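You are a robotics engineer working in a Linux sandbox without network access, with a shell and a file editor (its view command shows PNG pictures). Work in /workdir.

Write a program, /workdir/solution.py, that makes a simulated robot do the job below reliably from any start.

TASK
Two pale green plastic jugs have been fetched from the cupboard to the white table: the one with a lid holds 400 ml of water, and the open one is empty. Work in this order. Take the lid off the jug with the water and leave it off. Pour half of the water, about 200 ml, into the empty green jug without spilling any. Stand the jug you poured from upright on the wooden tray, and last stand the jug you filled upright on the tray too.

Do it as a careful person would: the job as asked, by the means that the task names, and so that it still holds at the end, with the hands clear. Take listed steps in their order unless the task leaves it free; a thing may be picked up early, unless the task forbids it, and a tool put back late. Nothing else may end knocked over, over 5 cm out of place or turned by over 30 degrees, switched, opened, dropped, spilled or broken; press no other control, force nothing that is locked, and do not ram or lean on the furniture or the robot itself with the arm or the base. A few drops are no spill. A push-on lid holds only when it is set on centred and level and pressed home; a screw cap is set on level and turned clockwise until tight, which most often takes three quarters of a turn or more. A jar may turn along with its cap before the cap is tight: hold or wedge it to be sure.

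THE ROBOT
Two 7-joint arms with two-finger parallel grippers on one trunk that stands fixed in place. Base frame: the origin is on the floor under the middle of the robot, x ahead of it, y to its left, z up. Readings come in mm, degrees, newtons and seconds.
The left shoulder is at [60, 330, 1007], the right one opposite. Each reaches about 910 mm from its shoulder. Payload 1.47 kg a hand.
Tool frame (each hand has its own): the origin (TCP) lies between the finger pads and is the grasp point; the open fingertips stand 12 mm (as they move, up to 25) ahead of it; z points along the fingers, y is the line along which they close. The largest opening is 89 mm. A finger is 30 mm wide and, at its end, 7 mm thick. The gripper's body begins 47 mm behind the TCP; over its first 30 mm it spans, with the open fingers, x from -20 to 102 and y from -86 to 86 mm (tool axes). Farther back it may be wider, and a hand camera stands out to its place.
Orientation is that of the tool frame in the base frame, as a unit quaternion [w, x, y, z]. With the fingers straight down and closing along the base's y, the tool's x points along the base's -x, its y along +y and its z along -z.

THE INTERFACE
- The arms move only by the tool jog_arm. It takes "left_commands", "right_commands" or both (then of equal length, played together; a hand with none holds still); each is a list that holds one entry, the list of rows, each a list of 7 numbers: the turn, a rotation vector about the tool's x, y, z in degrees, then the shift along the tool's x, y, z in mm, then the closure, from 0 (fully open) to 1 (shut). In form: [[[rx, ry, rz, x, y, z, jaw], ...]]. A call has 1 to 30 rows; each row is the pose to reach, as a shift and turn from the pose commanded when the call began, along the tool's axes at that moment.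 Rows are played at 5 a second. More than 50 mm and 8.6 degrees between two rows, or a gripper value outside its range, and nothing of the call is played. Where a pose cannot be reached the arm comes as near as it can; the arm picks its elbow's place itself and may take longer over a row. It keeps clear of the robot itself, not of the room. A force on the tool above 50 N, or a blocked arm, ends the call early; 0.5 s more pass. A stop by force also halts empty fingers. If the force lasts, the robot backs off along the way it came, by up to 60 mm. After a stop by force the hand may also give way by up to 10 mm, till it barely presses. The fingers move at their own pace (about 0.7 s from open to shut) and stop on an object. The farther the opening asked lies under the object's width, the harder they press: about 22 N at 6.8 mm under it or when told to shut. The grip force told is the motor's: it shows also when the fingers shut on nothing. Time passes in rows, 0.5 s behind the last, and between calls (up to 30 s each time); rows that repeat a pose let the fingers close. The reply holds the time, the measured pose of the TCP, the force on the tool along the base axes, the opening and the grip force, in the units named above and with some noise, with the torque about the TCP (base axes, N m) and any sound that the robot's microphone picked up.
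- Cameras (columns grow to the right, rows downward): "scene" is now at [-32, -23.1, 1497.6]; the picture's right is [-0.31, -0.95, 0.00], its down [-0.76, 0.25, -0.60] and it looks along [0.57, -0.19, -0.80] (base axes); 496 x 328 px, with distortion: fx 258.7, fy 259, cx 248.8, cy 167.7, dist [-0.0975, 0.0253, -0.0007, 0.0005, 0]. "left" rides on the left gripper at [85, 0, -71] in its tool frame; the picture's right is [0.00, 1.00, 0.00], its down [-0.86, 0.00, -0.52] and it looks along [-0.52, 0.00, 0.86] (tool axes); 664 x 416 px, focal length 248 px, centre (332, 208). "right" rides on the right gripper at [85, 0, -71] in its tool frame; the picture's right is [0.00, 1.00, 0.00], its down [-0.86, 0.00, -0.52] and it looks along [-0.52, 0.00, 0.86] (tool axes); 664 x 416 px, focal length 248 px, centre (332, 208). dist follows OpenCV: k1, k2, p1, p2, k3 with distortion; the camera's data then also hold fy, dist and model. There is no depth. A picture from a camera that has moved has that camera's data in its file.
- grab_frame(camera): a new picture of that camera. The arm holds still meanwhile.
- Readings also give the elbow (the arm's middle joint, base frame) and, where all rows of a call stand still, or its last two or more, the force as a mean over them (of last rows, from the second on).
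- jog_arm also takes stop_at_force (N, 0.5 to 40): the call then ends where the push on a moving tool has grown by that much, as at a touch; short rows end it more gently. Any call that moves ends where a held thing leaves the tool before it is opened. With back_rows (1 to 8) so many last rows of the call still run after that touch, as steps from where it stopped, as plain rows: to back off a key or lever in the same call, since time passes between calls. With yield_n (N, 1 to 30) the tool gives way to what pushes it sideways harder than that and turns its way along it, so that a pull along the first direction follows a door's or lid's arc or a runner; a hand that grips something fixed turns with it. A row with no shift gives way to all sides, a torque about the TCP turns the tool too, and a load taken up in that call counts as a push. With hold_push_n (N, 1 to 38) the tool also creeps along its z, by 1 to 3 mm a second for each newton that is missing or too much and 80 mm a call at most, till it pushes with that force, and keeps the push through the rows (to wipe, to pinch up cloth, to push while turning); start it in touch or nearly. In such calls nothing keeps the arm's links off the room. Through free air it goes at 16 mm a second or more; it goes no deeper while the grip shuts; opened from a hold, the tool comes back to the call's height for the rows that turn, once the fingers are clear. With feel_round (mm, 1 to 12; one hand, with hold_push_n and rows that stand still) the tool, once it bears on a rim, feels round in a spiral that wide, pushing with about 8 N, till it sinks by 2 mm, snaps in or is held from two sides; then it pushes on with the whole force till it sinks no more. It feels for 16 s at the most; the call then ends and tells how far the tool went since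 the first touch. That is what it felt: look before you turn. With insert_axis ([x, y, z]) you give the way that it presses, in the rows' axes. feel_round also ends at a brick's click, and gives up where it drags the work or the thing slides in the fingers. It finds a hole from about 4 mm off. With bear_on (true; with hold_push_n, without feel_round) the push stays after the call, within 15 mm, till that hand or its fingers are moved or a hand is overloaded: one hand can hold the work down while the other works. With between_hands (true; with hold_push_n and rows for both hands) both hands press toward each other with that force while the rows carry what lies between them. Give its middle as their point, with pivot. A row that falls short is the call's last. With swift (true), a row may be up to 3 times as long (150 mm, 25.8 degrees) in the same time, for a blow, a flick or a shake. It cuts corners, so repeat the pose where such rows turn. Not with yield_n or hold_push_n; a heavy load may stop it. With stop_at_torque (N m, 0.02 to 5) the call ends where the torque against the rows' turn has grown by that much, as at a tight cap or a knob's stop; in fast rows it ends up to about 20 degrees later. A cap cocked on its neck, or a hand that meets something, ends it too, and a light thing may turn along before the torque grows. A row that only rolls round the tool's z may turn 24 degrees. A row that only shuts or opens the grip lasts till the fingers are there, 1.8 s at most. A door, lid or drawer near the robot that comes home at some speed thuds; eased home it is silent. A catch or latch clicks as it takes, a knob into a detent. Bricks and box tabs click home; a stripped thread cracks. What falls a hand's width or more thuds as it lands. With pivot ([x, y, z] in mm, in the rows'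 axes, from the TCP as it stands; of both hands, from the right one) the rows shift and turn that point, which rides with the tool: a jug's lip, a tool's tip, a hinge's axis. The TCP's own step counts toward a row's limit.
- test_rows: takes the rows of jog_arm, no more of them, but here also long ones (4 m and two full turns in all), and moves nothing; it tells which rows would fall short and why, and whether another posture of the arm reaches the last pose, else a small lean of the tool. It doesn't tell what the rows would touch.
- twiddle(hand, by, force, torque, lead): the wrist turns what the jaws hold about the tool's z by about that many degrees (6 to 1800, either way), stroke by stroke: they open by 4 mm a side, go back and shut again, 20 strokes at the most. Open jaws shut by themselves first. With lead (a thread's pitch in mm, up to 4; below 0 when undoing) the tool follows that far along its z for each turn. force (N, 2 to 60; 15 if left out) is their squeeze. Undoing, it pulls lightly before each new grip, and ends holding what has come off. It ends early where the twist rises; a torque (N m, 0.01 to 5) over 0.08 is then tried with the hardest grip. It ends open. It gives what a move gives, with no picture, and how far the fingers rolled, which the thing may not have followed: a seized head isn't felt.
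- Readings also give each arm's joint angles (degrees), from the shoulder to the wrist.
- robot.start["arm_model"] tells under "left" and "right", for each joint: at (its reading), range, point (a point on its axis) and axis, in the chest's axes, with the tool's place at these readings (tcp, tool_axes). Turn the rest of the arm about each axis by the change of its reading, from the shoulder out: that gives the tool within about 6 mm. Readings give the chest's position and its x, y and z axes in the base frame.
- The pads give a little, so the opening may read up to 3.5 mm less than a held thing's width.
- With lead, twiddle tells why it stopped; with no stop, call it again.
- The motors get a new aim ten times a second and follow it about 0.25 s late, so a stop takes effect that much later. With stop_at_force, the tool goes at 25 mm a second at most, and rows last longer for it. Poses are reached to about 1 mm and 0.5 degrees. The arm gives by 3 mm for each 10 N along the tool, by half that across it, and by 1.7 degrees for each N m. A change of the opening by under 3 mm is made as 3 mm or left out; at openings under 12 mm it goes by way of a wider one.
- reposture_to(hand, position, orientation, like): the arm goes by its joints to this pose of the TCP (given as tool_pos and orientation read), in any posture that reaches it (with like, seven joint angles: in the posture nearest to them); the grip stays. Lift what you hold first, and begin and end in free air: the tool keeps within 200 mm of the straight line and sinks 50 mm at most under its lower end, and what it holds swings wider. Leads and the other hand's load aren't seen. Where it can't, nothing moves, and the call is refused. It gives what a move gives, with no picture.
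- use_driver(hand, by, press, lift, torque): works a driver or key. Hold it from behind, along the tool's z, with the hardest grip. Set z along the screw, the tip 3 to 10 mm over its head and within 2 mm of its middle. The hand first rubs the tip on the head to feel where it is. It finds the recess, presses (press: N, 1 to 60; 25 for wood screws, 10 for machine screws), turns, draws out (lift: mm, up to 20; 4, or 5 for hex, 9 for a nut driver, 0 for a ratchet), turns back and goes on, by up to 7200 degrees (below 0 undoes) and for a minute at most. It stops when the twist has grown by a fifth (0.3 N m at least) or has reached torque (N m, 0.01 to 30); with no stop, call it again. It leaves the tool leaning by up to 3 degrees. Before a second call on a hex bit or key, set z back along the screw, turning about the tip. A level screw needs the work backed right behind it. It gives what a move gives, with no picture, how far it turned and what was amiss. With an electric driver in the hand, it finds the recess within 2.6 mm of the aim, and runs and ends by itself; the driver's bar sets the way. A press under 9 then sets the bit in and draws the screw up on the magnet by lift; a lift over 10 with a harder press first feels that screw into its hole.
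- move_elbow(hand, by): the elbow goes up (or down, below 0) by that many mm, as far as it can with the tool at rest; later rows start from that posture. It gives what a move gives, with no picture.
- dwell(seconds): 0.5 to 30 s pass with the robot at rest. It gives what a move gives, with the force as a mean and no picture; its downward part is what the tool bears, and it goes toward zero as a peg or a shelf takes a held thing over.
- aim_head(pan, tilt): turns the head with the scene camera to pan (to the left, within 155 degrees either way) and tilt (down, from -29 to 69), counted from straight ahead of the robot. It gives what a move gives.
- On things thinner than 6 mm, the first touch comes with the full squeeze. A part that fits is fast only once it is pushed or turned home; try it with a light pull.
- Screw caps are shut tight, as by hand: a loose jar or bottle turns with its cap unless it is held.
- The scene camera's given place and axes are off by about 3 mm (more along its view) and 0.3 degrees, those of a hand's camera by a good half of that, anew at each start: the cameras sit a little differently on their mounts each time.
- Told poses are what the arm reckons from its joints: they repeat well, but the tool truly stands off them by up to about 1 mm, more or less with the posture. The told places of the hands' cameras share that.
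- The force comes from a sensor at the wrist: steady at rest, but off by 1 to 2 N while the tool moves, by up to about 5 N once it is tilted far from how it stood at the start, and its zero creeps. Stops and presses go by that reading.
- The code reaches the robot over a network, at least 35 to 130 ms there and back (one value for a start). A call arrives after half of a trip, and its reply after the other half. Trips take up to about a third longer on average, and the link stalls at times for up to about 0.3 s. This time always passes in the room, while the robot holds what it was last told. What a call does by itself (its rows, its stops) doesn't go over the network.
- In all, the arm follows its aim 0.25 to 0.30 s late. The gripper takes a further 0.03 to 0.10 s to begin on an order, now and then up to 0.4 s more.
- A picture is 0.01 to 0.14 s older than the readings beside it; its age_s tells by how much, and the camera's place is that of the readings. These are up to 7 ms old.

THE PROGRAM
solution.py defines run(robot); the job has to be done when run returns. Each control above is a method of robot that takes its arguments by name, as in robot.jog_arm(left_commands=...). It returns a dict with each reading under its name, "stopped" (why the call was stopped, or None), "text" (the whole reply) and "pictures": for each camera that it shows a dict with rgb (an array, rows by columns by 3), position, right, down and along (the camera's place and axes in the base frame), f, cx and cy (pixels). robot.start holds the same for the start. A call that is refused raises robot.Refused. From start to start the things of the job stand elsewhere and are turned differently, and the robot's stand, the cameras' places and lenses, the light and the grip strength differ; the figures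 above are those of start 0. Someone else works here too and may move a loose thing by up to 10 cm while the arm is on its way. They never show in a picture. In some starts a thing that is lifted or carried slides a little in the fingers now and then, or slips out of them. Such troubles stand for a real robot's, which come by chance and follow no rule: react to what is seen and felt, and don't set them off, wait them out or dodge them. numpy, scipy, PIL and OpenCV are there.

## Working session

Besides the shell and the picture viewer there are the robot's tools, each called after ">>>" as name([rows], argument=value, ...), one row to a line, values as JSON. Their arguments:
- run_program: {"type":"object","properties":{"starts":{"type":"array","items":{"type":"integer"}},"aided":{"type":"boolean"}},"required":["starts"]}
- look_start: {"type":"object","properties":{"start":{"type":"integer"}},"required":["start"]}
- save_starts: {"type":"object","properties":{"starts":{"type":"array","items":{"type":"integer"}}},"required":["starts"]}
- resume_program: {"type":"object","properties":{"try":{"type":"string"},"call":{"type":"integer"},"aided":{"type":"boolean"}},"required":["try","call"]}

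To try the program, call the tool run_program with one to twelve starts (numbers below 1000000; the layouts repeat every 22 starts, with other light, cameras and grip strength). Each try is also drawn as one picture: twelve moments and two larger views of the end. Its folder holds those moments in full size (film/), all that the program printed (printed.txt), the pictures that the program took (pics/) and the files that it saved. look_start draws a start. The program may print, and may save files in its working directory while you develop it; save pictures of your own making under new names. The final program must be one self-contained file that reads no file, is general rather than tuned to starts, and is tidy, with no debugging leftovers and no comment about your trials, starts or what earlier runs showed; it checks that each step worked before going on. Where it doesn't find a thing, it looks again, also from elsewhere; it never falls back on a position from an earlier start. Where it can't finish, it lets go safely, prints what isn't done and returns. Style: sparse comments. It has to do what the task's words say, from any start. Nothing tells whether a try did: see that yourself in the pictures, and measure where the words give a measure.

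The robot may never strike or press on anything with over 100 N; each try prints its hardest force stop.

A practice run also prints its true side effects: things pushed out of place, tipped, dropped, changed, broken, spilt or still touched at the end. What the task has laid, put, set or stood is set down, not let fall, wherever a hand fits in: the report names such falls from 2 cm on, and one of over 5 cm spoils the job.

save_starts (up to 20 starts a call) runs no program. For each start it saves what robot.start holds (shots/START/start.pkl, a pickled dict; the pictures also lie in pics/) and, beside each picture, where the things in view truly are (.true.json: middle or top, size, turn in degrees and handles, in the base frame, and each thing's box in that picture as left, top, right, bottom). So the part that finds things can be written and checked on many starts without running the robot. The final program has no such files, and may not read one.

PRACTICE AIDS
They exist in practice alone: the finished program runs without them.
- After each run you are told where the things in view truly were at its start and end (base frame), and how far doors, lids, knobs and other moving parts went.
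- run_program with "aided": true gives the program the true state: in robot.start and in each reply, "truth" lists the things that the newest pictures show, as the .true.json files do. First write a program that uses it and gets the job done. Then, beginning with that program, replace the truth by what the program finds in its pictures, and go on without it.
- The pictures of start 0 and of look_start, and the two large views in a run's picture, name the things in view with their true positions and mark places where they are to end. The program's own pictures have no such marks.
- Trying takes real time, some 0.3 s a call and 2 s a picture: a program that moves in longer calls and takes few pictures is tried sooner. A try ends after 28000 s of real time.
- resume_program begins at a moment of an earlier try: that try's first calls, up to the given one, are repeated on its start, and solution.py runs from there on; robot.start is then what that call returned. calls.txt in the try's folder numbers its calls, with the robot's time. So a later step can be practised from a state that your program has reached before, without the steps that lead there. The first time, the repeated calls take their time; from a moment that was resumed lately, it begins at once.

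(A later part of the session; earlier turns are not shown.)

View /workdir/runs/016_start0/film.png

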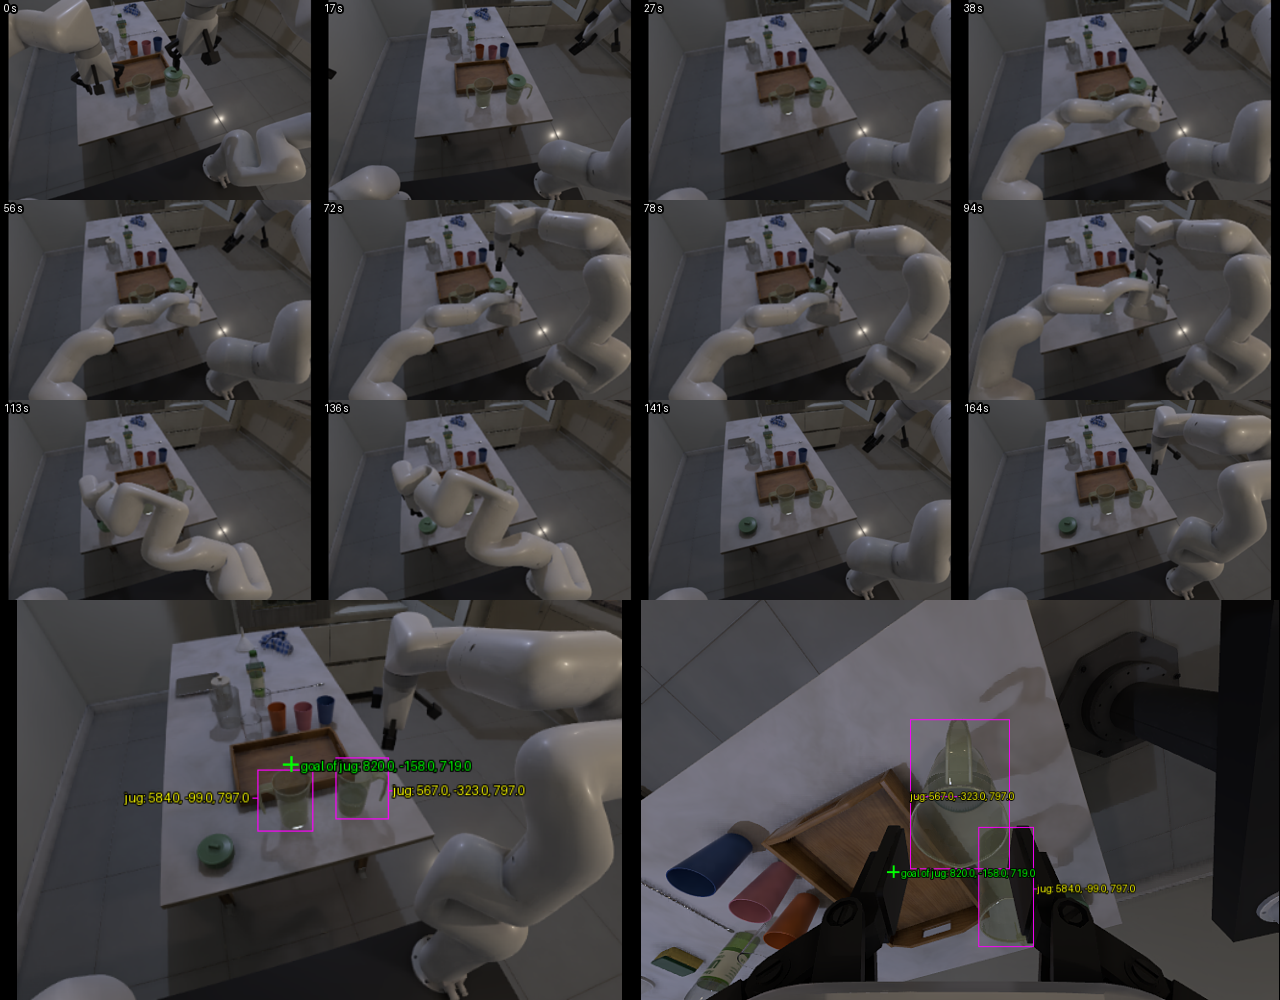

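```bash
cd /workdir; wc -l src/*.py dev/*.py; cat src/a_head.py
```

```text
  189 src/a_head.py
  278 src/b_vision.py
  283 src/c_motion.py
  137 src/d_plan.py
  408 src/e_job.py
   69 dev/base.py
   29 dev/e1.py
   23 dev/e2.py
   27 dev/e3.py
   35 dev/e4.py
   11 dev/e5.py
   25 dev/e6.py
   11 dev/e7.py
   39 dev/kin0.py
   23 dev/lib.py
    9 dev/mont.py
   64 dev/spy.py
   15 dev/t1.py
   29 dev/t2.py
   31 dev/tp.py
   27 dev/tp2.py
   25 dev/tq.py
   26 dev/tq2.py
   19 dev/tv.py
   25 dev/vis0.py
   23 dev/x1.py
 1880 total
"""Take the lid off the full jug, pour half into the empty one and stand both on the tray.

Units are mm, degrees and newtons. A jug's frame has its origin under the middle of the base,
x toward the handle and z up; the lid shares that frame. A thing's state is
(x, y, z, yaw, tilt about the lip, how far the hand stands back from its grip).
"""
import cv2
import numpy as np
from scipy.spatial import cKDTree
from scipy.spatial.transform import Rotation, Slerp

TABLE = 710.0
UP = np.array([0.0, 0.0, 1.0])
LIP = np.array([-57.0, 0.0, 173.0])
LID_FOOT = 147.0
TRAY_HALF = np.array([140.0, 200.0])
TRAY_FLOOR, TRAY_SIDE, TRAY_END = 9.0, 45.0, 62.0
HANDLE_THICK, BAR_WIDTH, TAB_THICK = 9.0, 24.0, 10.5
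JUG_GRAMS = 75.0
STATED_ML = 400.0
LID_PULL = 50.0
LID_GREEN = 0.11
POUR_LAG = 3.5
ML_PER_NEWTON = 101.9
CAMERA = np.array([85.0, 0.0, -71.0])
CAMERA_AXES = np.array([[0.0, -0.8566, -0.516], [1.0, 0.0, 0.0], [0.0, -0.516, 0.8566]])


class Failure(Exception):
    """A step did not work."""


class Lost(Failure):
    """The thing is no longer in the fingers."""


# ---------------------------------------------------------------- geometry

def norm(v):
    return np.linalg.norm(v, axis=-1)


def wrap(angle):
    return (angle + 180.0) % 360.0 - 180.0


def heading(angle):
    a = np.radians(angle)
    return np.stack([np.cos(a), np.sin(a), 0 * a], -1)


def azimuth(v):
    return np.degrees(np.arctan2(v[..., 1], v[..., 0]))


def spin(axis, angle):
    a = np.radians(angle)
    i, j = (axis + 1) % 3, (axis + 2) % 3
    R = np.zeros(np.shape(a) + (3, 3))
    R[..., axis, axis] = 1
    R[..., i, i] = R[..., j, j] = np.cos(a)
    R[..., j, i], R[..., i, j] = np.sin(a), -np.sin(a)
    return R


def frame(z, x):
    z = z / norm(z)[..., None]
    y = np.cross(z, x)
    y /= norm(y)[..., None]
    return np.stack([np.cross(y, z), y, z], -1)


def turn_between(R0, R1):
    return np.degrees(Rotation.from_matrix(R0.T @ R1).as_rotvec())


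def ring(radius, z, n=32):
    return heading(np.arange(n) * 360.0 / n) * radius + z * UP


def box(x, y, z0, z1):
    return np.array([[i * x, j * y, z] for i in (-1, 1) for j in (-1, 1) for z in (z0, z1)], float)


def balls(centres, radius):
    return np.column_stack([centres, np.full(len(centres), float(radius))])


def state(x, y, yaw, z=TABLE):
    return np.array([x, y, z, yaw, 0.0, 0.0])


def moved(s, up=0.0, back=0.0, yaw=0.0):
    step = np.zeros(np.broadcast(up, back, yaw).shape + (6,))
    step[..., 2], step[..., 3], step[..., 5] = up, yaw, back
    return s + step


def pose_of(s):
    upright = spin(2, s[..., 3])
    R = upright @ spin(1, -s[..., 4])
    return s[..., :3] + (upright - R) @ LIP, R


def between(keys, counts):
    """States along straight lines through the keys, so many to each line."""
    keys = np.broadcast_arrays(*keys)
    return np.stack([a + (b - a) * (i + 1) / n for a, b, n in zip(keys, keys[1:], counts)
                     for i in range(n)], -2)


def handle_parts():
    # Cross-sections: outer (radius, height), inner (radius, height), half width.
    cuts = [(50, 166, 50, 137, 12.7), (66, 166, 66, 155, 12.7), (80, 165, 77, 156, 12.6),
            (91, 158, 84, 151, 12.4), (96, 144, 87, 141, 12), (96.5, 115, 87.5, 115, 10.5),
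            (95.5, 90, 87.5, 90, 9.2), (92.5, 70, 86, 70, 8), (88.5, 54, 84.5, 54, 6.5)]
    quads = [[(r, side * w, z) for r, z in ((r0, z0), (r1, z1)) for side in (-1, 1)]
             for r0, z0, r1, z1, w in cuts]
    return [np.array(a + b, float) for a, b in zip(quads, quads[1:])]


BODY_PARTS = [np.vstack([ring(40, 0), ring(42, 4), ring(52, 168)]),
              np.vstack([ring(53, 169), ring(53, 172.5), [[-58, 0, 172], [-47, 0, 140]]])]
HANDLE_PARTS = handle_parts()
LID_PARTS = [np.vstack([ring(52.5, 174), ring(52.5, 180), ring(50, 182), ring(20, 185)]),
             box(16, 5.5, 183, 198)]
TRAY_PARTS = [np.vstack([box(*TRAY_HALF, 0, TRAY_SIDE), box(75, TRAY_HALF[1], 0, TRAY_END)])]
HANDLE_BALLS = np.vstack([balls([[88, 0, 60], [91, 0, 95], [91, 0, 125]], 9),
                          balls([[84, 0, 153]], 15)])
JUG_BALLS = np.vstack([balls(ring(36, 7, 8), 7), balls(ring(47, 167, 8), 7), HANDLE_BALLS,
                       balls([[0, 0, 47], [0, 0, 85]], 46), balls([[0, 0, 122]], 50)])
LID_BALLS = balls(ring(36, LID_FOOT + 17, 8), 17)


class Thing:
    """A jug, with or without its lid, or the lid alone."""

    def __init__(self, name, s, jug=True, lid=False):
        self.name, self.s, self.jug, self.lid = name, s, jug, lid
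        self.bulk, self.foot = (JUG_BALLS, 0.0) if jug else (LID_BALLS, LID_FOOT)

    @property
    def parts(self):
        return (HANDLE_PARTS + BODY_PARTS) * self.jug + LID_PARTS * self.lid

    def posts(self):
        """Upright cylinders (x, y, radius, top) that enclose the thing."""
        x, y, z, yaw = self.s[:4]
        handle = (*(self.s[:3] + 78 * heading(yaw))[:2], 22.0, z + 166)
        return [(x, y, 55.0, z + (198 if self.lid else 173))] + [handle] * self.jug


class Grip:
    """The tool's pose in a thing's frame."""

    def __init__(self, p, R, width, opening, stations):
        self.p, self.R, self.width, self.opening = np.asarray(p, float), R, width, opening
        # Where the hand stops to look on its way in: so far up, and so far back.
        self.stations = stations

    @classmethod
    def on_handle(cls, side, dip=22.0):
        # From the side, one finger through the hook: the pads' faces bear the jug's moment.
        z = np.array([0.0, side * np.cos(np.radians(dip)), -np.sin(np.radians(dip))])
        return cls(np.array([93.0, 0.0, 112.0]) - 12 * z, frame(z, UP), HANDLE_THICK, 24.0,
                   [(110, 75), (0, 75), (0, 32)])

    @classmethod
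    def on_tab(cls, yaw):
        return cls([0.0, 0.0, 212.0], frame(-UP, heading(yaw)), TAB_THICK, 40.0,
                   [(0, 100), (0, 35)])

    @classmethod
    def on_bar(cls, yaw):
        # From above, across the handle's top: too weak to lift the jug, but good to swivel it.
        return cls([78.0, 0.0, 171.0], frame(-UP, heading(yaw)), BAR_WIDTH, 52.0, [(0, 135), (0, 50)])

    def tool(self, s):
        p, Q = pose_of(s)
        R = Q @ self.R
        return p + Q @ self.p - s[..., 5:6] * R[..., 2], R

    def state(self, p, R):
        Q = R @ self.R.T
        yaw, tilt = np.degrees(np.arctan2([-Q[0, 1], Q[2, 0]], [Q[1, 1], Q[2, 2]]))
        return np.r_[p + Q @ (LIP - self.p) - spin(2, yaw) @ LIP, yaw, tilt, 0.0]

    def in_tool(self, spheres):
        return np.column_stack([(spheres[:, :3] - self.p) @ self.R, spheres[:, 3]])
```

```bash
cd /workdir; cat src/b_vision.py
```

```text
# ---------------------------------------------------------------- vision

class View:
    """A picture with its camera, and maps of how green and how wooden each pixel is."""

    def __init__(self, picture, blockers=None):
        self.cam = picture
        self.eye = np.asarray(picture["position"], float)
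        self.axes = np.column_stack([picture[k] for k in ("right", "down", "along")])
        self.blockers = blockers
        rgb = cv2.GaussianBlur(picture["rgb"].astype(np.float32), (0, 0), 0.8)
        grey = rgb.mean(2)
        rgb /= np.maximum(np.median(rgb[grey >= np.percentile(grey, 88)], 0), 1)
        red, green, blue = rgb.transpose(2, 0, 1)
        self.grey = rgb.mean(2)
        self.green = (green - 0.52 * red - 0.48 * blue) / (0.5 * self.grey + 0.5)
        self.plastic = np.clip(self.green / 0.11, 0, 1)
        warmth = (red - blue) / (self.grey + 0.15)
        self.wood = np.clip(warmth / 0.25 - 0.7, 0, 1) * np.clip(self.green / 0.04 + 2.5, 0, 1)
        self.clear = np.ones(grey.shape, np.float32)
        if picture.get("dist") is None:
            # A hand's own fingers are the dark shapes that reach in from below.
            dark = ((self.grey < 0.38) & (self.green < 0.04) & (warmth < 0.15)).astype(np.uint8)
            dark[:int(0.53 * len(dark))] = 0
            labels = cv2.connectedComponents(cv2.morphologyEx(dark, cv2.MORPH_CLOSE, np.ones((3, 3))))[1]
            fingers = np.isin(labels, labels[-40][labels[-40] > 0]).astype(np.uint8)
            self.clear -= cv2.dilate(fingers, np.ones((5, 5)))

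    def project(self, points):
        local = (points - self.eye) @ self.axes
        depth = np.maximum(local[..., 2], 8.0)
        x, y = local[..., 0] / depth, local[..., 1] / depth
        if self.cam.get("dist") is not None:
            k1, k2, p1, p2, k3 = self.cam["dist"]
            r = np.minimum(x * x + y * y, 2.5)
            x, y = (x * k + 2 * p1 * x * y + p2 * (r + 2 * x * x),
                    y * k + 2 * p2 * x * y + p1 * (r + 2 * y * y))
        return np.stack([self.cam["cx"] - 0.5 + self.cam["f"] * x,
                         self.cam["cy"] - 0.5 + self.cam.get("fy", self.cam["f"]) * y], -1)

    def sample(self, image, points):
        """The image's values at the points, and which of them are in sight."""
        u, v = np.moveaxis(np.rint(self.project(points)).astype(int), -1, 0)
        h, w = image.shape
        u0, v0 = np.clip(u, 0, w - 1), np.clip(v, 0, h - 1)
        return image[v0, u0], (u == u0) & (v == v0)

    def open_to(self, points):
        if self.blockers is None:
            return np.ones(points.shape[:-1], bool)
        return sight_gap(self.eye, points, self.blockers) > 0


def sight_gap(eye, points, spheres):
    """How far the lines from the eye to the points pass by the spheres."""
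    line = (points - eye)[..., None, :]
    to = spheres[:, :3] - eye[..., None, :]
    t = np.clip((line * to).sum(-1) / (line * line).sum(-1), 0, 1)
    return (norm(to - t[..., None] * line) - spheres[:, 3]).min(-1)


class Outline:
    """Scores poses of a solid, given as convex parts, by the contrast along its outline."""

    def __init__(self, view, image, parts, p, R, reach=35.0, others=()):
        self.view, self.points = view, np.vstack(parts)
        self.cuts = np.cumsum([len(part) for part in parts])[:-1]
        world = self.points @ R.T + p
        density = view.cam["f"] / max((world.mean(0) - view.eye) @ view.axes[:, 2], 90.0)
        uv = view.project(world)
        size = np.array(image.shape[::-1])
        self.lo = np.clip(uv.min(0) - reach * density, 0, size - 8).astype(int)
        hi = np.clip(uv.max(0) + reach * density, self.lo + 8, size).astype(int)
        self.zoom = min(float(np.clip(1.3 / density, 1, 3)), 450.0 / (hi - self.lo).max())
        self.image, self.counts = (cv2.resize(m[self.lo[1]:hi[1], self.lo[0]:hi[0]], None, fx=self.zoom,
                                              fy=self.zoom) for m in (image, view.clear))
        self.mm, self.pixel = density * self.zoom, self.zoom
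        self.weight = min(density, 1.5) / self.mm ** 2
        for points in others:
            self.fill(self.counts, self.place(points), 0)
        self.maps = {}

    def place(self, points):
        return (self.view.project(points) - self.lo + 0.5) * self.zoom - 0.5

    @staticmethod
    def fill(canvas, uv, value):
        hull = cv2.convexHull(np.clip(uv * 16, -2e5, 2e5).astype(np.int32))
        cv2.fillConvexPoly(canvas, hull, value, cv2.LINE_8, 4)

    def mask(self, p, R, parts=slice(None)):
        mask = np.zeros(self.image.shape, np.uint8)
        for uv in np.split(self.place(self.points @ R.T + p), self.cuts)[parts]:
            self.fill(mask, uv, 1)
        return mask

    def score(self, p, R, blur):
        if blur not in self.maps:
            sigma = max(blur * self.mm, 2.2 * self.pixel)
            around, share = (cv2.GaussianBlur(m, (0, 0), sigma) for m in (self.image * self.counts, self.counts))
            edges = self.image - around / (share + 1e-3)
            self.maps[blur] = edges * self.counts * self.weight * self.mm / sigma
        mask = self.mask(p, R)
        return cv2.mean(self.maps[blur], mask)[0] * cv2.countNonZero(mask)

    def support(self, p, R, parts=slice(None)):
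        """Lengths (mm) of the parts' outline that shows an edge, and that lies in the picture."""
        whole, own = self.mask(p, R), self.mask(p, R, parts)
        sigma = max(2.5 * self.mm, 1.3 * self.pixel)
        gradients = []
        for image in (whole.astype(np.float32), self.image):
            soft = cv2.GaussianBlur(image, (0, 0), sigma)
            gradients.append(np.dstack([cv2.Sobel(soft, -1, 1, 0), cv2.Sobel(soft, -1, 0, 1)]))
        model, seen = gradients
        edge = (whole > cv2.erode(whole, None)) & (own > 0) & (self.counts > 0)
        step = (model * seen).sum(-1)[edge] / np.maximum((model ** 2).sum(-1)[edge], 1e-6)
        return np.array([(step > 0.17).sum(), edge.sum()]) / self.mm


def climb(score, x, steps, rounds):
    """Pattern search; the steps are halved in each round."""
    x, best = np.array(x, float), score(x)
    for shrink in 0.5 ** np.arange(rounds):
        for _ in range(12):
            before = best
            for step in np.diag(steps)[np.nonzero(steps)] * shrink:
                for sign in (1, -1):
                    value = score(x + sign * step)
                    if value > best:
                        x, best = x + sign * step, value
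                        break
            if best <= before:
                break
    return x, best


def peaks(grid, value, apart, most):
    found, value = [], value.copy()
    while len(found) < most and value.max() > 0.2:
        found.append(grid[value.argmax()])
        value[norm(grid - found[-1]) < apart] = 0
    return found


def plane_grid(centre, half, step, z):
    x, y = (np.arange(c - h, c + h + 1, step) for c, h in zip(centre, half))
    return np.stack(np.broadcast_arrays(x[:, None], y[None], float(z)), -1)


def coverage(views, name, grid, inside):
    total, count = 0.0, 0.25 * len(inside)
    for view in views:
        value, seen = view.sample(getattr(view, name), grid[:, None] + inside)
        total, count = total + (value * seen).sum(1), count + seen.sum(1)
    return total / count


def fit_standing(views, name, parts, s, yaws, others=()):
    """Refines the place and yaw of a thing that stands level; gives its state and outlines."""
    outlines = [Outline(v, getattr(v, name), parts, *pose_of(s), 85.0 if len(yaws) > 1 else 45.0,
                        others) for v in views]

    def score(x, blur=7.0):
        # The height is known, but gives a little for the cameras' errors.
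        return sum(o.score(x[:3], spin(2, x[3]), blur) for o in outlines) - 0.8 * (x[2] - s[2]) ** 2

    x = s[:4].copy()
    for steps in ([8, 8, 0, 0], [4, 4, 0, 4]):
        x[3] = max(yaws, key=lambda yaw: score(np.r_[x[:3], yaw]))
        x = climb(score, x, steps, 2)[0]
    x, value = climb(lambda x: score(x, 2.5), x, [2, 2, 1, 2], 3)
    return state(x[0], x[1], wrap(x[3]), s[2]), value, outlines, (x[:3], spin(2, x[3]))


def surfaces(things):
    return [part @ R.T + p for thing in things for p, R in [pose_of(thing.s)] for part in thing.parts]


def find_jugs(views, parts, centre, half, z=TABLE, others=(), most=2, guess=()):
    """Upright jugs in an area, the best first, as (state, whether its handle is plainly seen)."""
    grid = plane_grid(centre, half, 10, z).reshape(-1, 3)
    standing = [other.s[:2] for other in others if other.s[2] + other.foot < TABLE + 15]
    for place in standing:
        grid = grid[norm(grid[:, :2] - place) > 95]
    inside = np.vstack([ring(r, h, 8) for r, h in ((33, 8), (38, 60), (41, 115), (44, 168))])
    starts = peaks(grid, coverage(views, "plastic", grid, inside), 70, most)
    found = []
    for x, y, _ in list(guess) + [s for s in starts if all(norm(s - g) > 15 for g in guess)]:
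        s, value, outlines, pose = fit_standing(views, "plastic", parts, state(x, y, 0, z),
                                                np.arange(0, 360, 10), surfaces(others))
        body, handle = (np.array([o.support(*pose, part) for o in outlines])
                        for part in (slice(len(HANDLE_PARTS), None), slice(len(HANDLE_PARTS))))
        if (body[:, 0] / (body[:, 1] + 60)).max() > 0.55 and all(norm(s[:2] - p) > 95 for p in standing):
            found.append((value, s, (handle[:, 0] / (handle[:, 1] + 30)).max() > 0.45))
    distinct = []
    for _, s, sure in sorted(found, key=lambda item: -item[0]):
        if all(norm(s[:2] - other[:2]) > 95 for other, _ in distinct):
            distinct.append((s, sure))
    return distinct


def lid_colour(views, s):
    """How green the jug's mouth looks; a lid is about twice as green as the jug."""
    points = np.vstack([ring(r, 178, 24) for r in (28, 35, 42)]) + s[:3]
    values = [value[seen & view.open_to(points)] for view in views
              for value, seen in [view.sample(view.green, points)]]
    return max((np.median(v) for v in values if len(v) > 12), default=0.0)


def find_tab(view, s):
    """The tab's turn against the handle, by the edges of its top face."""
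    soft = cv2.GaussianBlur(view.grey, (0, 0), 0.7)
    along = np.linspace(-13, 13, 14)
    turns = np.arange(-90.0, 90.0, 2.0)
    shifts = np.arange(-3.0, 3.1, 0.5)
    Q = spin(2, s[3] + turns)[:, None, None]

    def line(y):
        local = np.stack(np.broadcast_arrays(along[None], y + shifts[:, None], 198.0), -1)
        return view.sample(soft, (Q @ local[..., None])[..., 0] + s[:3])[0]

    score = sum(np.abs((line(side * 4.0) - line(side * 7.0)).mean(-1)) for side in (-1, 1))
    return turns[score.max(1).argmax()]


def find_tray(views, near=None):
    """The tray's state (its x lies across it), or None."""
    inside = plane_grid((0, 0), (120, 180), 40, 25).reshape(-1, 3)
    centre, half = ((700, 0), (300, 500)) if near is None else (near[:2], (130, 130))
    grid = plane_grid(centre, half, 20, TABLE).reshape(-1, 3)
    yaw = 0.0 if near is None else near[3]
    starts = peaks(grid, coverage(views, "wood", grid, inside @ spin(2, yaw).T), 100, 1)
    yaws = yaw + (np.arange(-90, 90, 10) if near is None else np.arange(-20, 21, 5))
    best, found = 0.0, None
    for x, y, _ in starts + ([] if near is None else [near[:3]]):
        s, value, outlines, pose = fit_standing(views, "wood", TRAY_PARTS, state(x, y, yaw), yaws)
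        edge, length = np.array([o.support(*pose) for o in outlines]).T
        if value > best and edge.sum() > 450 and (edge / (length + 100)).max() > 0.42:
            best, found = value, s
    return found


def find_free(views):
    """Points of the table top that have bare table all round them, and how much of it."""
    grid = plane_grid((620, -50), (400, 700), 10, TABLE)
    white = np.zeros(grid.shape[:2], np.uint8)
    for view in views:
        grey, seen = view.sample(view.grey, grid)
        bare = (grey > 0.7) & (view.sample(np.maximum(view.plastic, view.wood), grid)[0] < 0.3)
        white |= seen & bare & view.open_to(grid)
    white = cv2.morphologyEx(white, cv2.MORPH_CLOSE, np.ones((3, 3), np.uint8))
    spare = 10 * cv2.distanceTransform(np.pad(white, 1), cv2.DIST_L2, 5)[1:-1, 1:-1]
    return np.column_stack([grid[spare > 55][:, :2], spare[spare > 55]])


def fit_held(views, p, R, grip, parts, others=()):
    """Refines how a jug sits in the fingers of the tool at p, R; gives the grip and its support."""
    def slid(x):
        return Grip(grip.p + [0, x[0], x[1]], spin(0, x[2]) @ grip.R, grip.width, grip.opening, grip.stations)

    def pose(x):
        Q = R @ slid(x).R.T
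        return p - Q @ slid(x).p, Q

    outlines = [Outline(v, v.plastic, parts, *pose(np.zeros(3)), 50.0, surfaces(others)) for v in views]

    def score(x, blur=7.0):
        return sum(o.score(*pose(x), blur) for o in outlines)

    x = max((np.array([y, z, roll], float) for y in (0, -8, 8) for z in (0, -8, 8, 16, 24)
             for roll in (0, -8, 8, -16, 16)), key=score)
    x = climb(score, x, [4, 4, 4], 2)[0]
    x = climb(lambda x: score(x, 2.5), x, [2, 2, 2], 3)[0]
    edge, length = np.array([o.support(*pose(x)) for o in outlines]).T
    return slid(x), (edge / (length + 60)).max()
```

```bash
cd /workdir; cat src/c_motion.py
```

```text
# ---------------------------------------------------------------- arms

WRIST_BALLS = np.array([[0, 0, -270, 48], [0, 0, -225, 48], [0, 0, -175, 45.0]])
HAND_BALLS = np.array([[0, -18, -120, 40], [0, 18, -120, 40], [0, -24, -72, 32], [0, 24, -72, 32],
                       [-40, 0, -98, 26], [55, 0, -105, 15], [88, 0, -80, 30],
                       [0, -48, -40, 20], [0, 48, -40, 20], [0, 0, -15, 30], [0, 0, 8, 24.0]])
TRUNK_BALLS = np.vstack([balls([[60, y, z] for y in (-330, 330) for z in (790, 890)], 75),
                         balls([[-90, 0, z] for z in range(800, 1450, 90)], 60),
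                         balls([[-80, 0, 1530]], 120)])
PARKED = np.array([-32.0, -20.0, 0.0, 105.0, 24.0, 88.0, 100.0])


def solid_gap(level, height):
    return (np.hypot(np.maximum(level, 0), np.maximum(height, 0))
            + np.minimum(np.maximum(level, height), 0))


def ball_gap(centres, radii, others, other_radii):
    square = ((centres ** 2).sum(-1)[..., None] + (others ** 2).sum(-1)[..., None, :]
              - 2 * centres @ np.swapaxes(others, -1, -2))
    return (np.sqrt(np.maximum(square, 0)) - radii[:, None] - other_radii).min((-1, -2))


class Room:
    """What an arm has to keep clear of. The hand and its load may come close to `near` things."""

    def __init__(self, things, tray, other_arm, near=()):
        self.tray, self.spheres = tray, np.vstack([TRUNK_BALLS, other_arm])
        self.posts = np.array([post for t in things for post in t.posts()]).reshape(-1, 4)
        self.far = np.array([t not in near for t in things for _ in t.posts()], bool)

    def gap(self, centres, radii, close=False):
        posts = self.posts[self.far] if close else self.posts
        z = centres[..., 2]
        gaps = [solid_gap(norm(centres[..., :2] - post[:2]) - post[2], z - post[3]) for post in posts]
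        if self.tray is not None:
            local = (centres - self.tray[:3]) @ spin(2, self.tray[3])
            out = np.abs(local[..., :2]) - TRAY_HALF + 6
            top = np.where(out[..., 1] > out[..., 0], TRAY_END, TRAY_SIDE)
            gaps.append(solid_gap(np.abs(solid_gap(out[..., 0], out[..., 1])) - 6, local[..., 2] - top))
        # The table behind the tray, and all of it until that is found, counts as full of tall things.
        behind = 300.0 if self.tray is None else self.tray[0] + TRAY_HALF[0] + 15
        gaps.append(solid_gap(behind - centres[..., 0], z - TABLE - 270))
        return (np.min(gaps, 0) - radii).min(-1)


class Arm:
    def __init__(self, robot, name):
        self.robot, self.name = robot, name
        start = robot.start
        model = start["arm_model"][name]
        origin, axes = np.array(start["chest position"]), np.array(start["chest axes"]).T
        self.zero = np.array(model["at"])
        self.low, self.high = np.array(model["range"]).T
        self.points = np.array(model["point"]) @ axes.T + origin
        self.axes = np.array(model["axis"]) @ axes.T
        self.axes /= norm(self.axes)[:, None]
        self.cross = np.array([np.cross(np.eye(3), a) for a in self.axes])
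        self.tcp = axes @ model["tcp"] + origin
        tool = axes @ np.array(model["tool_axes"]).T
        self.tool = frame(tool[:, 2], tool[:, 0])
        self.to_elbow = np.sign(self.axes[4] @ (self.points[3] - self.points[4]))
        self.rng = np.random.default_rng(1)
        self.seeds, self.index = self.catalogue()
        self.jaw, self.held, self.grip, self.tare = 0.0, None, None, 0.0
        self.now = start
        self.aim = self.pose()

    def read(self, key):
        return np.array(self.now[f"{self.name}_{key}"], float)

    @property
    def q(self):
        return self.read("joint angles")

    @property
    def load(self):
        return None if self.held is None else self.grip.in_tool(self.held.bulk)

    def pose(self):
        return self.read("tool_pos"), Rotation.from_quat(np.roll(self.read("orientation"), -1)).as_matrix()

    # The model works on many postures at once.

    def chain(self, q):
        angle = np.radians(q - self.zero)[..., None, None]
        turns = np.eye(3) + np.sin(angle) * self.cross + (1 - np.cos(angle)) * (self.cross @ self.cross)
        R, shift = np.broadcast_to(np.eye(3), (len(q), 3, 3)), 0.0
        points, axes = np.empty((2, len(q), 7, 3))
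        for j in range(7):
            points[:, j], axes[:, j] = R @ self.points[j] + shift, R @ self.axes[j]
            R = R @ turns[:, j]
            shift = points[:, j] - R @ self.points[j]
        return R @ self.tcp + shift, R @ self.tool, points, axes

    def solve(self, q, p, R, rounds):
        """Least joint motion toward the poses, as the arm itself moves; also which got there."""
        for i in range(rounds + 1):
            at, Q, points, axes = self.chain(q)
            error = np.hstack([(p - at) / 300, Rotation.from_matrix(R @ Q.transpose(0, 2, 1)).as_rotvec()])
            if i == rounds:
                return q, norm(error) < 0.006
            J = np.concatenate([np.cross(axes, at[:, None] - points) / 300, axes], 2)
            error /= np.maximum(1, 2 * norm(error))[:, None]
            step = J @ np.linalg.solve(J.transpose(0, 2, 1) @ J + 1e-3 * np.eye(6), error[..., None])
            q = np.clip(q + np.degrees(step[..., 0]), self.low, self.high)

    def spheres(self, q, load=None):
        """Centres and radii: 4 of the upper arm, 5 of the forearm, the wrist, the hand, the load."""
        p, R, points, axes = self.chain(q)
        upper = [points[:, 1], (points[:, 1] + points[:, 2]) / 2, points[:, 2], points[:, 3]]
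        fore = [points[:, 4] + axes[:, 4] * self.to_elbow * k for k in (330, 250, 165, 80, 0)]
        rest = np.vstack([WRIST_BALLS, HAND_BALLS] + ([] if load is None else [load]))
        centres = np.concatenate([np.stack(upper + fore, 1), p[:, None] + rest[:, :3] @ R.transpose(0, 2, 1)], 1)
        return centres, np.r_[90, 80, 80, 90, 62, 60, 65, 82, 75, rest[:, 3]]

    def outline(self, q=None, load=None):
        centres, radii = self.spheres(np.atleast_2d(self.q if q is None else q), load)
        return np.column_stack([centres.reshape(-1, 3), np.tile(radii, len(centres))])

    def ease(self, q, room, load=None):
        """1 or more where a posture has room to spare, 0 at a joint's end or a touch."""
        c, r = self.spheres(q, load)
        hand, end = 9 + len(WRIST_BALLS), 9 + len(WRIST_BALLS) + len(HAND_BALLS)
        terms = [np.minimum(q - self.low, self.high - q).min(1) / 25,
                 room.gap(c[:, 2:hand], r[2:hand]) / 40,
                 (c[:, 2:hand, 2] - r[2:hand] - TABLE - 40).min(1) / 40,
                 room.gap(c[:, hand:end], r[hand:end], True) / 25,
                 (c[:, hand:end, 2] - r[hand:end] - TABLE).min(1) / 25,
                 ball_gap(c[:, 2:end], r[2:end], room.spheres[:, :3], room.spheres[:, 3]) / 30,
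                 ball_gap(c[:, 7:], r[7:], c[:, :2], r[:2]) / 30,
                 ball_gap(c[:, hand:], r[hand:], c[:, 2:7], r[2:7]) / 30]
        if load is not None:
            terms += [room.gap(c[:, end:], r[end:], True) / 15,
                      ball_gap(c[:, end:], r[end:], room.spheres[:, :3], room.spheres[:, 3]) / 15]
        return np.minimum(np.min(terms, 0), 1.5)

    def catalogue(self):
        """Random postures in front of the robot, filed by where they put the wrist and point the tool."""
        q = self.rng.uniform(self.low + 12, self.high - 12, (90000, 7))
        p, R, points, _ = self.chain(q)
        useful = (p[:, 0] > 100) & (p[:, 2] > TABLE) & (R[:, 2, 2] < 0.3) & (points[:, 3, 2] > TABLE + 100)
        return q[useful], cKDTree(np.hstack([p / 250 - R[..., 2], R[..., 2]])[useful])

    def postures(self, p, R, room, keep):
        """The easiest postures for the given poses: which pose, its joints and its ease."""
        nearest = self.index.query(np.hstack([p / 250 - R[..., 2], R[..., 2]]), 24)[1]
        q = self.seeds[nearest[np.arange(len(p)), self.rng.integers(0, 24, len(p))]]
        _, Q, _, axes = self.chain(q)
        roll = np.arctan2((R[..., 0] * np.cross(axes[:, 6], Q[..., 0])).sum(1), (R[..., 0] * Q[..., 0]).sum(1))
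        q[:, 6] = wrap(q[:, 6] + np.degrees(roll))
        q, reached = self.solve(q, p, R, 8)
        ease = np.where(reached, self.ease(q, room), -9)
        best = np.argsort(-np.minimum(ease, 1) + self.rng.uniform(0, 0.1, len(q)))[:keep]
        return best, q[best], ease[best]

    def follow(self, q, p, R, room, load=None):
        """Predicts the joints along paths of tool poses; gives them and the least ease on the way."""
        worst, track = np.full(len(q), 1.5), []
        at, Q = self.chain(q)[:2]
        p, R = np.broadcast_to(p, (len(q),) + p.shape[-2:]), np.broadcast_to(R, (len(q),) + R.shape[-3:])
        for i in range(p.shape[1]):
            turned = np.degrees(np.arccos(np.clip(((Q * R[:, i]).sum((1, 2)) - 1) / 2, -1, 1)))
            step = norm(p[:, i] - at) / 4 + turned + 0.5
            at, Q, before = p[:, i], R[:, i], q
            q, reached = self.solve(q, at, Q, 3)
            smooth = (3.5 - np.abs(q - before).max(1) / step) / 1.8
            worst = np.min([worst, self.ease(q, room, load), np.where(reached, smooth, -9)], 0)
            track.append(q)
        return np.stack(track, 1), worst

    # Moves of the real arm.

    def rows(self, p, R):
        p0, R0 = self.aim
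        turns = np.degrees(Rotation.from_matrix(R0.T @ R).as_rotvec())
        return {f"{self.name}_commands": [np.column_stack([turns, (p - p0) @ R0, np.full(len(p), self.jaw)]).tolist()]}

    def can_follow(self, p, R):
        pick = np.unique(np.linspace(0, len(p) - 1, 28).astype(int))
        return f"{self.name} hand would fall short" not in self.robot.test_rows(**self.rows(p[pick], R[pick]))

    def play(self, p, R, **options):
        """Plays rows; gives False if the call was stopped."""
        self.now = self.robot.jog_arm(**self.rows(p, R), **options)
        at, Q = self.pose()
        short = norm(at - p[-1]) > 8 or norm(turn_between(Q, R[-1])) > 3.5
        stopped = bool(self.now["stopped"])
        self.aim = (at, Q) if stopped or short else (p[-1], R[-1])
        if self.held is not None:
            self.held.s = self.grip.state(*self.aim)
            if not self.has(self.grip.width):
                raise Lost(f"the {self.held.name} slipped out of the fingers")
        if short and not stopped:
            raise Failure(f"the {self.name} arm fell short of its way")
        return not stopped

    def has(self, width):
        return abs(self.read("finger_gap") - width) < 4

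    def glide(self, p, R, speed=110.0, rate=20.0, **options):
        """Eases along a dense path of poses, blended in from where the tool now is."""
        fade = np.linspace(1, 0, len(p))[:, None]
        p = p + fade * (self.aim[0] - p[0])
        turns = (Rotation.from_rotvec(fade * Rotation.from_matrix(self.aim[1] @ R[0].T).as_rotvec())
                 * Rotation.from_matrix(R))
        angles = np.degrees((turns[1:] * turns[:-1].inv()).magnitude())
        time = np.r_[0, np.cumsum(np.maximum(norm(np.diff(p, axis=0)) / speed, angles / rate) + 1e-4)]
        calls = int(np.ceil(time[-1] / 5.8))
        t = np.linspace(0, 1, max(int(np.ceil(time[-1] / calls * 5)), 3) + 1)[1:]
        for call in range(calls):
            at = np.minimum((call + t * t * (3 - 2 * t)) / calls, 1) * time[-1]
            rows = np.column_stack([np.interp(at, time, axis) for axis in p.T])
            if not self.play(rows, Slerp(time, turns)(at).as_matrix(), **options):
                return False
        return True

    def trace(self, grip, keys, **options):
        for a, b in zip(keys, keys[1:]):
            if not self.glide(*grip.tool(np.linspace(a, b, 25)), **options):
                raise Failure(f"the {self.name} hand was stopped: {self.now['stopped']}")

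    def shift(self, step, **options):
        p, R = self.aim
        return self.glide(np.array([p, p + step]), np.array([R, R]), **options)

    def open_to(self, gap):
        self.jaw = float(np.clip(1 - gap / 88.8, 0, 1))
        self.play(self.aim[0][None], self.aim[1][None])

    def downward(self):
        self.now = self.robot.dwell(seconds=0.5)
        return -self.read("mean force")[2]

    def weigh(self, count):
        """The mean downward force. Friction in the reading differs after each move, so it averages."""
        p, R = self.aim
        side = heading(np.degrees(np.arctan2(R[1, 2], R[0, 2])) + 180)
        forces = []
        for i in range(count):
            self.play(np.array([p + side * 4 * ((i + 1) % 2)] * 4), np.array([R] * 4))
            forces.append(-self.read("mean force")[2])
        return float(np.mean(forces))

    def travel(self, goal, room):
        """Goes to a posture by the joints, on the shortest way that is clear."""
        for attempt in range(6):
            q = self.q
            if np.abs(goal - q).max() < 3:
                return
            spread = self.rng.uniform(0, 1, (160, 1)) * self.rng.normal(0, 55, (160, 7))
            spread[0] *= attempt > 0
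            vias = np.clip((q + goal) / 2 + spread, self.low + 10, self.high - 10)
            vias[1::4] += self.rng.uniform(0.3, 1, (40, 1)) * (PARKED - vias[1::4])
            ways = between([q, vias, goal], [16, 16])
            ease = self.ease(ways.reshape(-1, 7), room).reshape(160, -1)
            ends = self.ease(np.array([q, goal]), room)
            allowance = np.maximum(1 - np.interp(np.arange(32), [-1, 4, 26, 31], [ends[0], 1, 1, ends[1]]), 0)
            ease = np.minimum((ease + allowance).min(1), 1)
            best = np.argmax(ease - (norm(vias - q) + norm(goal - vias)) / 1500)
            if ease[best] < 0.35:
                continue
            try:
                for target in ([vias[best]] if best or attempt else []) + [goal]:
                    self.reposture(target)
            except self.robot.Refused:
                continue
        if np.abs(goal - self.q).max() > 8:
            raise Failure(f"the {self.name} arm found no clear way")

    def reposture(self, goal):
        # In short hops, so that the arm stays on the line that was checked.
        hops = int(np.ceil((np.abs(goal - self.q) / [45, 45, 60, 45, 70, 60, 120]).max()))
        for q in np.linspace(self.q, goal, hops + 1)[1:]:
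            p, R = self.chain(q[None])[:2]
            self.now = self.robot.reposture_to(
                hand=self.name, position=p[0].tolist(), like=q.tolist(),
                orientation=np.roll(Rotation.from_matrix(R[0]).as_quat(), 1).tolist())
            self.aim = self.pose()
            if self.now["stopped"]:
                raise Failure(f"the {self.name} arm was stopped: {self.now['stopped']}")
```

```bash
cd /workdir; cat src/d_plan.py
```

```text
# ---------------------------------------------------------------- planning

CARRY = 80.0
# Tilt, and how far the lip then is short of the other jug's middle and above its rim.
POUR_PATH = np.array([[0, 95, 80], [25, 55, 62], [50, 20, 42], [62, 15, 32], [80, 15, 20.0]])


def pouring(target, yaw, tilt):
    """The states of a jug that is tilted toward the mouth of the jug at target."""
    yaw, tilt = np.broadcast_arrays(yaw, tilt)
    short, above = (np.interp(tilt, POUR_PATH[:, 0], POUR_PATH[:, k])[..., None] for k in (1, 2))
    place = target[:3] + heading(yaw) * (short - LIP[0]) + above * UP
    return np.concatenate([place, np.stack([yaw, tilt, 0 * yaw], -1)], -1)


def tilt_leaving(ml):
    """The tilt at which so much water stays in a jug."""
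    tilts, z = np.arange(85.0, 30.0, -1), np.arange(4.5, 172)
    radius = 40.5 + 9 * z / 168
    edge = np.clip(((172 - z) / np.tan(np.radians(tilts))[:, None] - 55) / radius, -1, 1)
    area = radius ** 2 * (np.arcsin(edge) + edge * np.sqrt(1 - edge ** 2) + np.pi / 2)
    return float(np.interp(ml, area.sum(1) / 1000, tilts))


class Way:
    """A planned way: the posture it starts in, and by the name of each leg its keys and joints."""

    def __init__(self, arm, grip, ease, cost, start, keys, tracks):
        self.arm, self.grip, self.start, self.keys, self.tracks = arm, grip, start, keys, tracks
        self.ease, self.cost, self.turn = min(ease, 1), cost, None

    @property
    def worth(self):
        return self.ease - self.cost


def best_of(ways):
    return max((way for way in ways if way and way.ease > 0.25), key=lambda way: way.worth, default=None)


class Search:
    """A beam search, with random choices, over the ways of one arm with one grip."""
    WIDTH, KEEP = 400, 50

    def __init__(self, arm, grip, q, s, ease):
        self.arm, self.grip, self.rng = arm, grip, arm.rng
        self.start, self.q, self.s, self.ease, self.cost = q, q, s, ease, np.zeros(len(q))
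        self.keys, self.tracks = {}, {}

    @classmethod
    def holding(cls, arm):
        return cls(arm, arm.grip, arm.q[None], arm.held.s[None], np.ones(1))

    @classmethod
    def reaching(cls, arm, grip, states, room, keep):
        """Begins at the grip's first station, in any posture, and goes in to the grip."""
        hover = moved(states, *grip.stations[0])
        pick, q, ease = arm.postures(*grip.tool(hover), room, keep)
        search = cls(arm, grip, q, hover[pick], ease)
        search.cost += norm(q - PARKED) / 3000
        search.select(ease > 0.25)
        pick = pick[ease > 0.25]
        search.go("in", [moved(states[pick], *grip.stations[1]), states[pick]], [3, 2], room)
        return search

    def select(self, pick):
        for name in ("start", "q", "s", "ease", "cost"):
            setattr(self, name, getattr(self, name)[pick])
        for legs in (self.keys, self.tracks):
            legs.update({name: leg[pick] for name, leg in legs.items()})

    def branch(self):
        """Copies the better ways, so that each can go on with several choices."""
        merit = np.minimum(self.ease, 1) - self.cost + self.rng.uniform(0, 0.15, len(self.q))
        order = np.argsort(-merit)[:self.KEEP]
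        self.select(np.resize(order, self.WIDTH if len(order) else 0))
        return len(self.q)

    def go(self, name, keys, counts, room, load=None, and_back=False):
        if not len(self.q):
            return
        keys = np.broadcast_arrays(self.s, *keys)
        track, ease = self.arm.follow(self.q, *self.grip.tool(between(keys, counts)), room, load)
        self.keys[name], self.tracks[name] = np.stack(keys, 1), track
        self.ease = np.minimum(self.ease, ease)
        if not and_back:
            self.q, self.s = track[:, -1], keys[-1]
        self.select(self.ease > 0.25)

    def handy_yaws(self, place, spread):
        """Random yaws for the thing at these places, such that the fingers point away from the shoulder."""
        if self.grip.width == TAB_THICK:
            return self.s[:, 3] + self.rng.normal(0, 30, len(self.s))
        outward, fingers = (azimuth(xy[..., :2] - self.arm.points[0, :2]) for xy in (self.s, place))
        bent = wrap(self.s[:, 3] + azimuth(self.grip.R[:, 2]) - outward)
        return self.s[:, 3] + fingers - outward - bent + self.rng.uniform(-spread, spread, len(bent))

    def carry(self, name, goal, room, load):
        """Rises, and goes to the goal by way of a random point."""
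        n = len(goal)
        height = np.maximum(self.s[:, 2], goal[:, 2] + self.rng.choice([0, 0, 60, 115], n))
        raised, over = (moved(s, up=height - s[:, 2]) for s in (self.s, goal))
        via = (raised + over) / 2
        via[:, :2] += self.rng.normal(0, 90, (n, 2)) * self.rng.integers(0, 2, (n, 1))
        way = np.stack([raised, via, over, goal], 1)
        self.cost += norm(np.diff(way[..., :4] * [1, 1, 3, 2], axis=1)).sum(1) / 4000
        self.go(name, [raised, via, over, goal], [2, 5, 5, 2], room, load)

    def pour(self, target, room, close_room, load):
        self.branch()
        yaw = self.handy_yaws(target, 100)
        self.ease[np.abs(wrap(yaw - target[3])) < 55] = 0
        self.carry("to pour", pouring(target, yaw, 0.0), room, load)
        keys = [pouring(target, self.s[:, 3], tilt) for tilt in POUR_PATH[1:, 0]]
        self.go("pour", keys, [2, 2, 1, 2], close_room, load, and_back=True)

    def stand(self, places, floor, room, load):
        """Carries the thing to one of the places (x, y, cost), sets it down and backs away."""
        place = places[self.rng.integers(0, len(places), self.branch())]
        goal = np.zeros((len(place), 6))
        goal[:, :2], goal[:, 2], goal[:, 3] = place[:, :2], floor, self.handy_yaws(place, 65)
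        self.cost += place[:, 2]
        self.carry("to stand", moved(goal, up=CARRY), room, load)
        self.go("down", [moved(self.s, up=-CARRY)], [3], room, load)
        self.leave(room)

    def leave(self, room):
        self.go("out", [moved(self.s, *station) for station in self.grip.stations[1::-1]], [2, 2], room)

    def ways(self, most=1):
        order = np.argsort(self.cost - np.minimum(self.ease, 1))
        order = order[np.sort(np.unique(self.start[order], axis=0, return_index=True)[1])][:most]
        return [Way(self.arm, self.grip, self.ease[i], self.cost[i], self.start[i],
                    *({name: leg[i] for name, leg in legs.items()} for legs in (self.keys, self.tracks)))
                for i in order]
```

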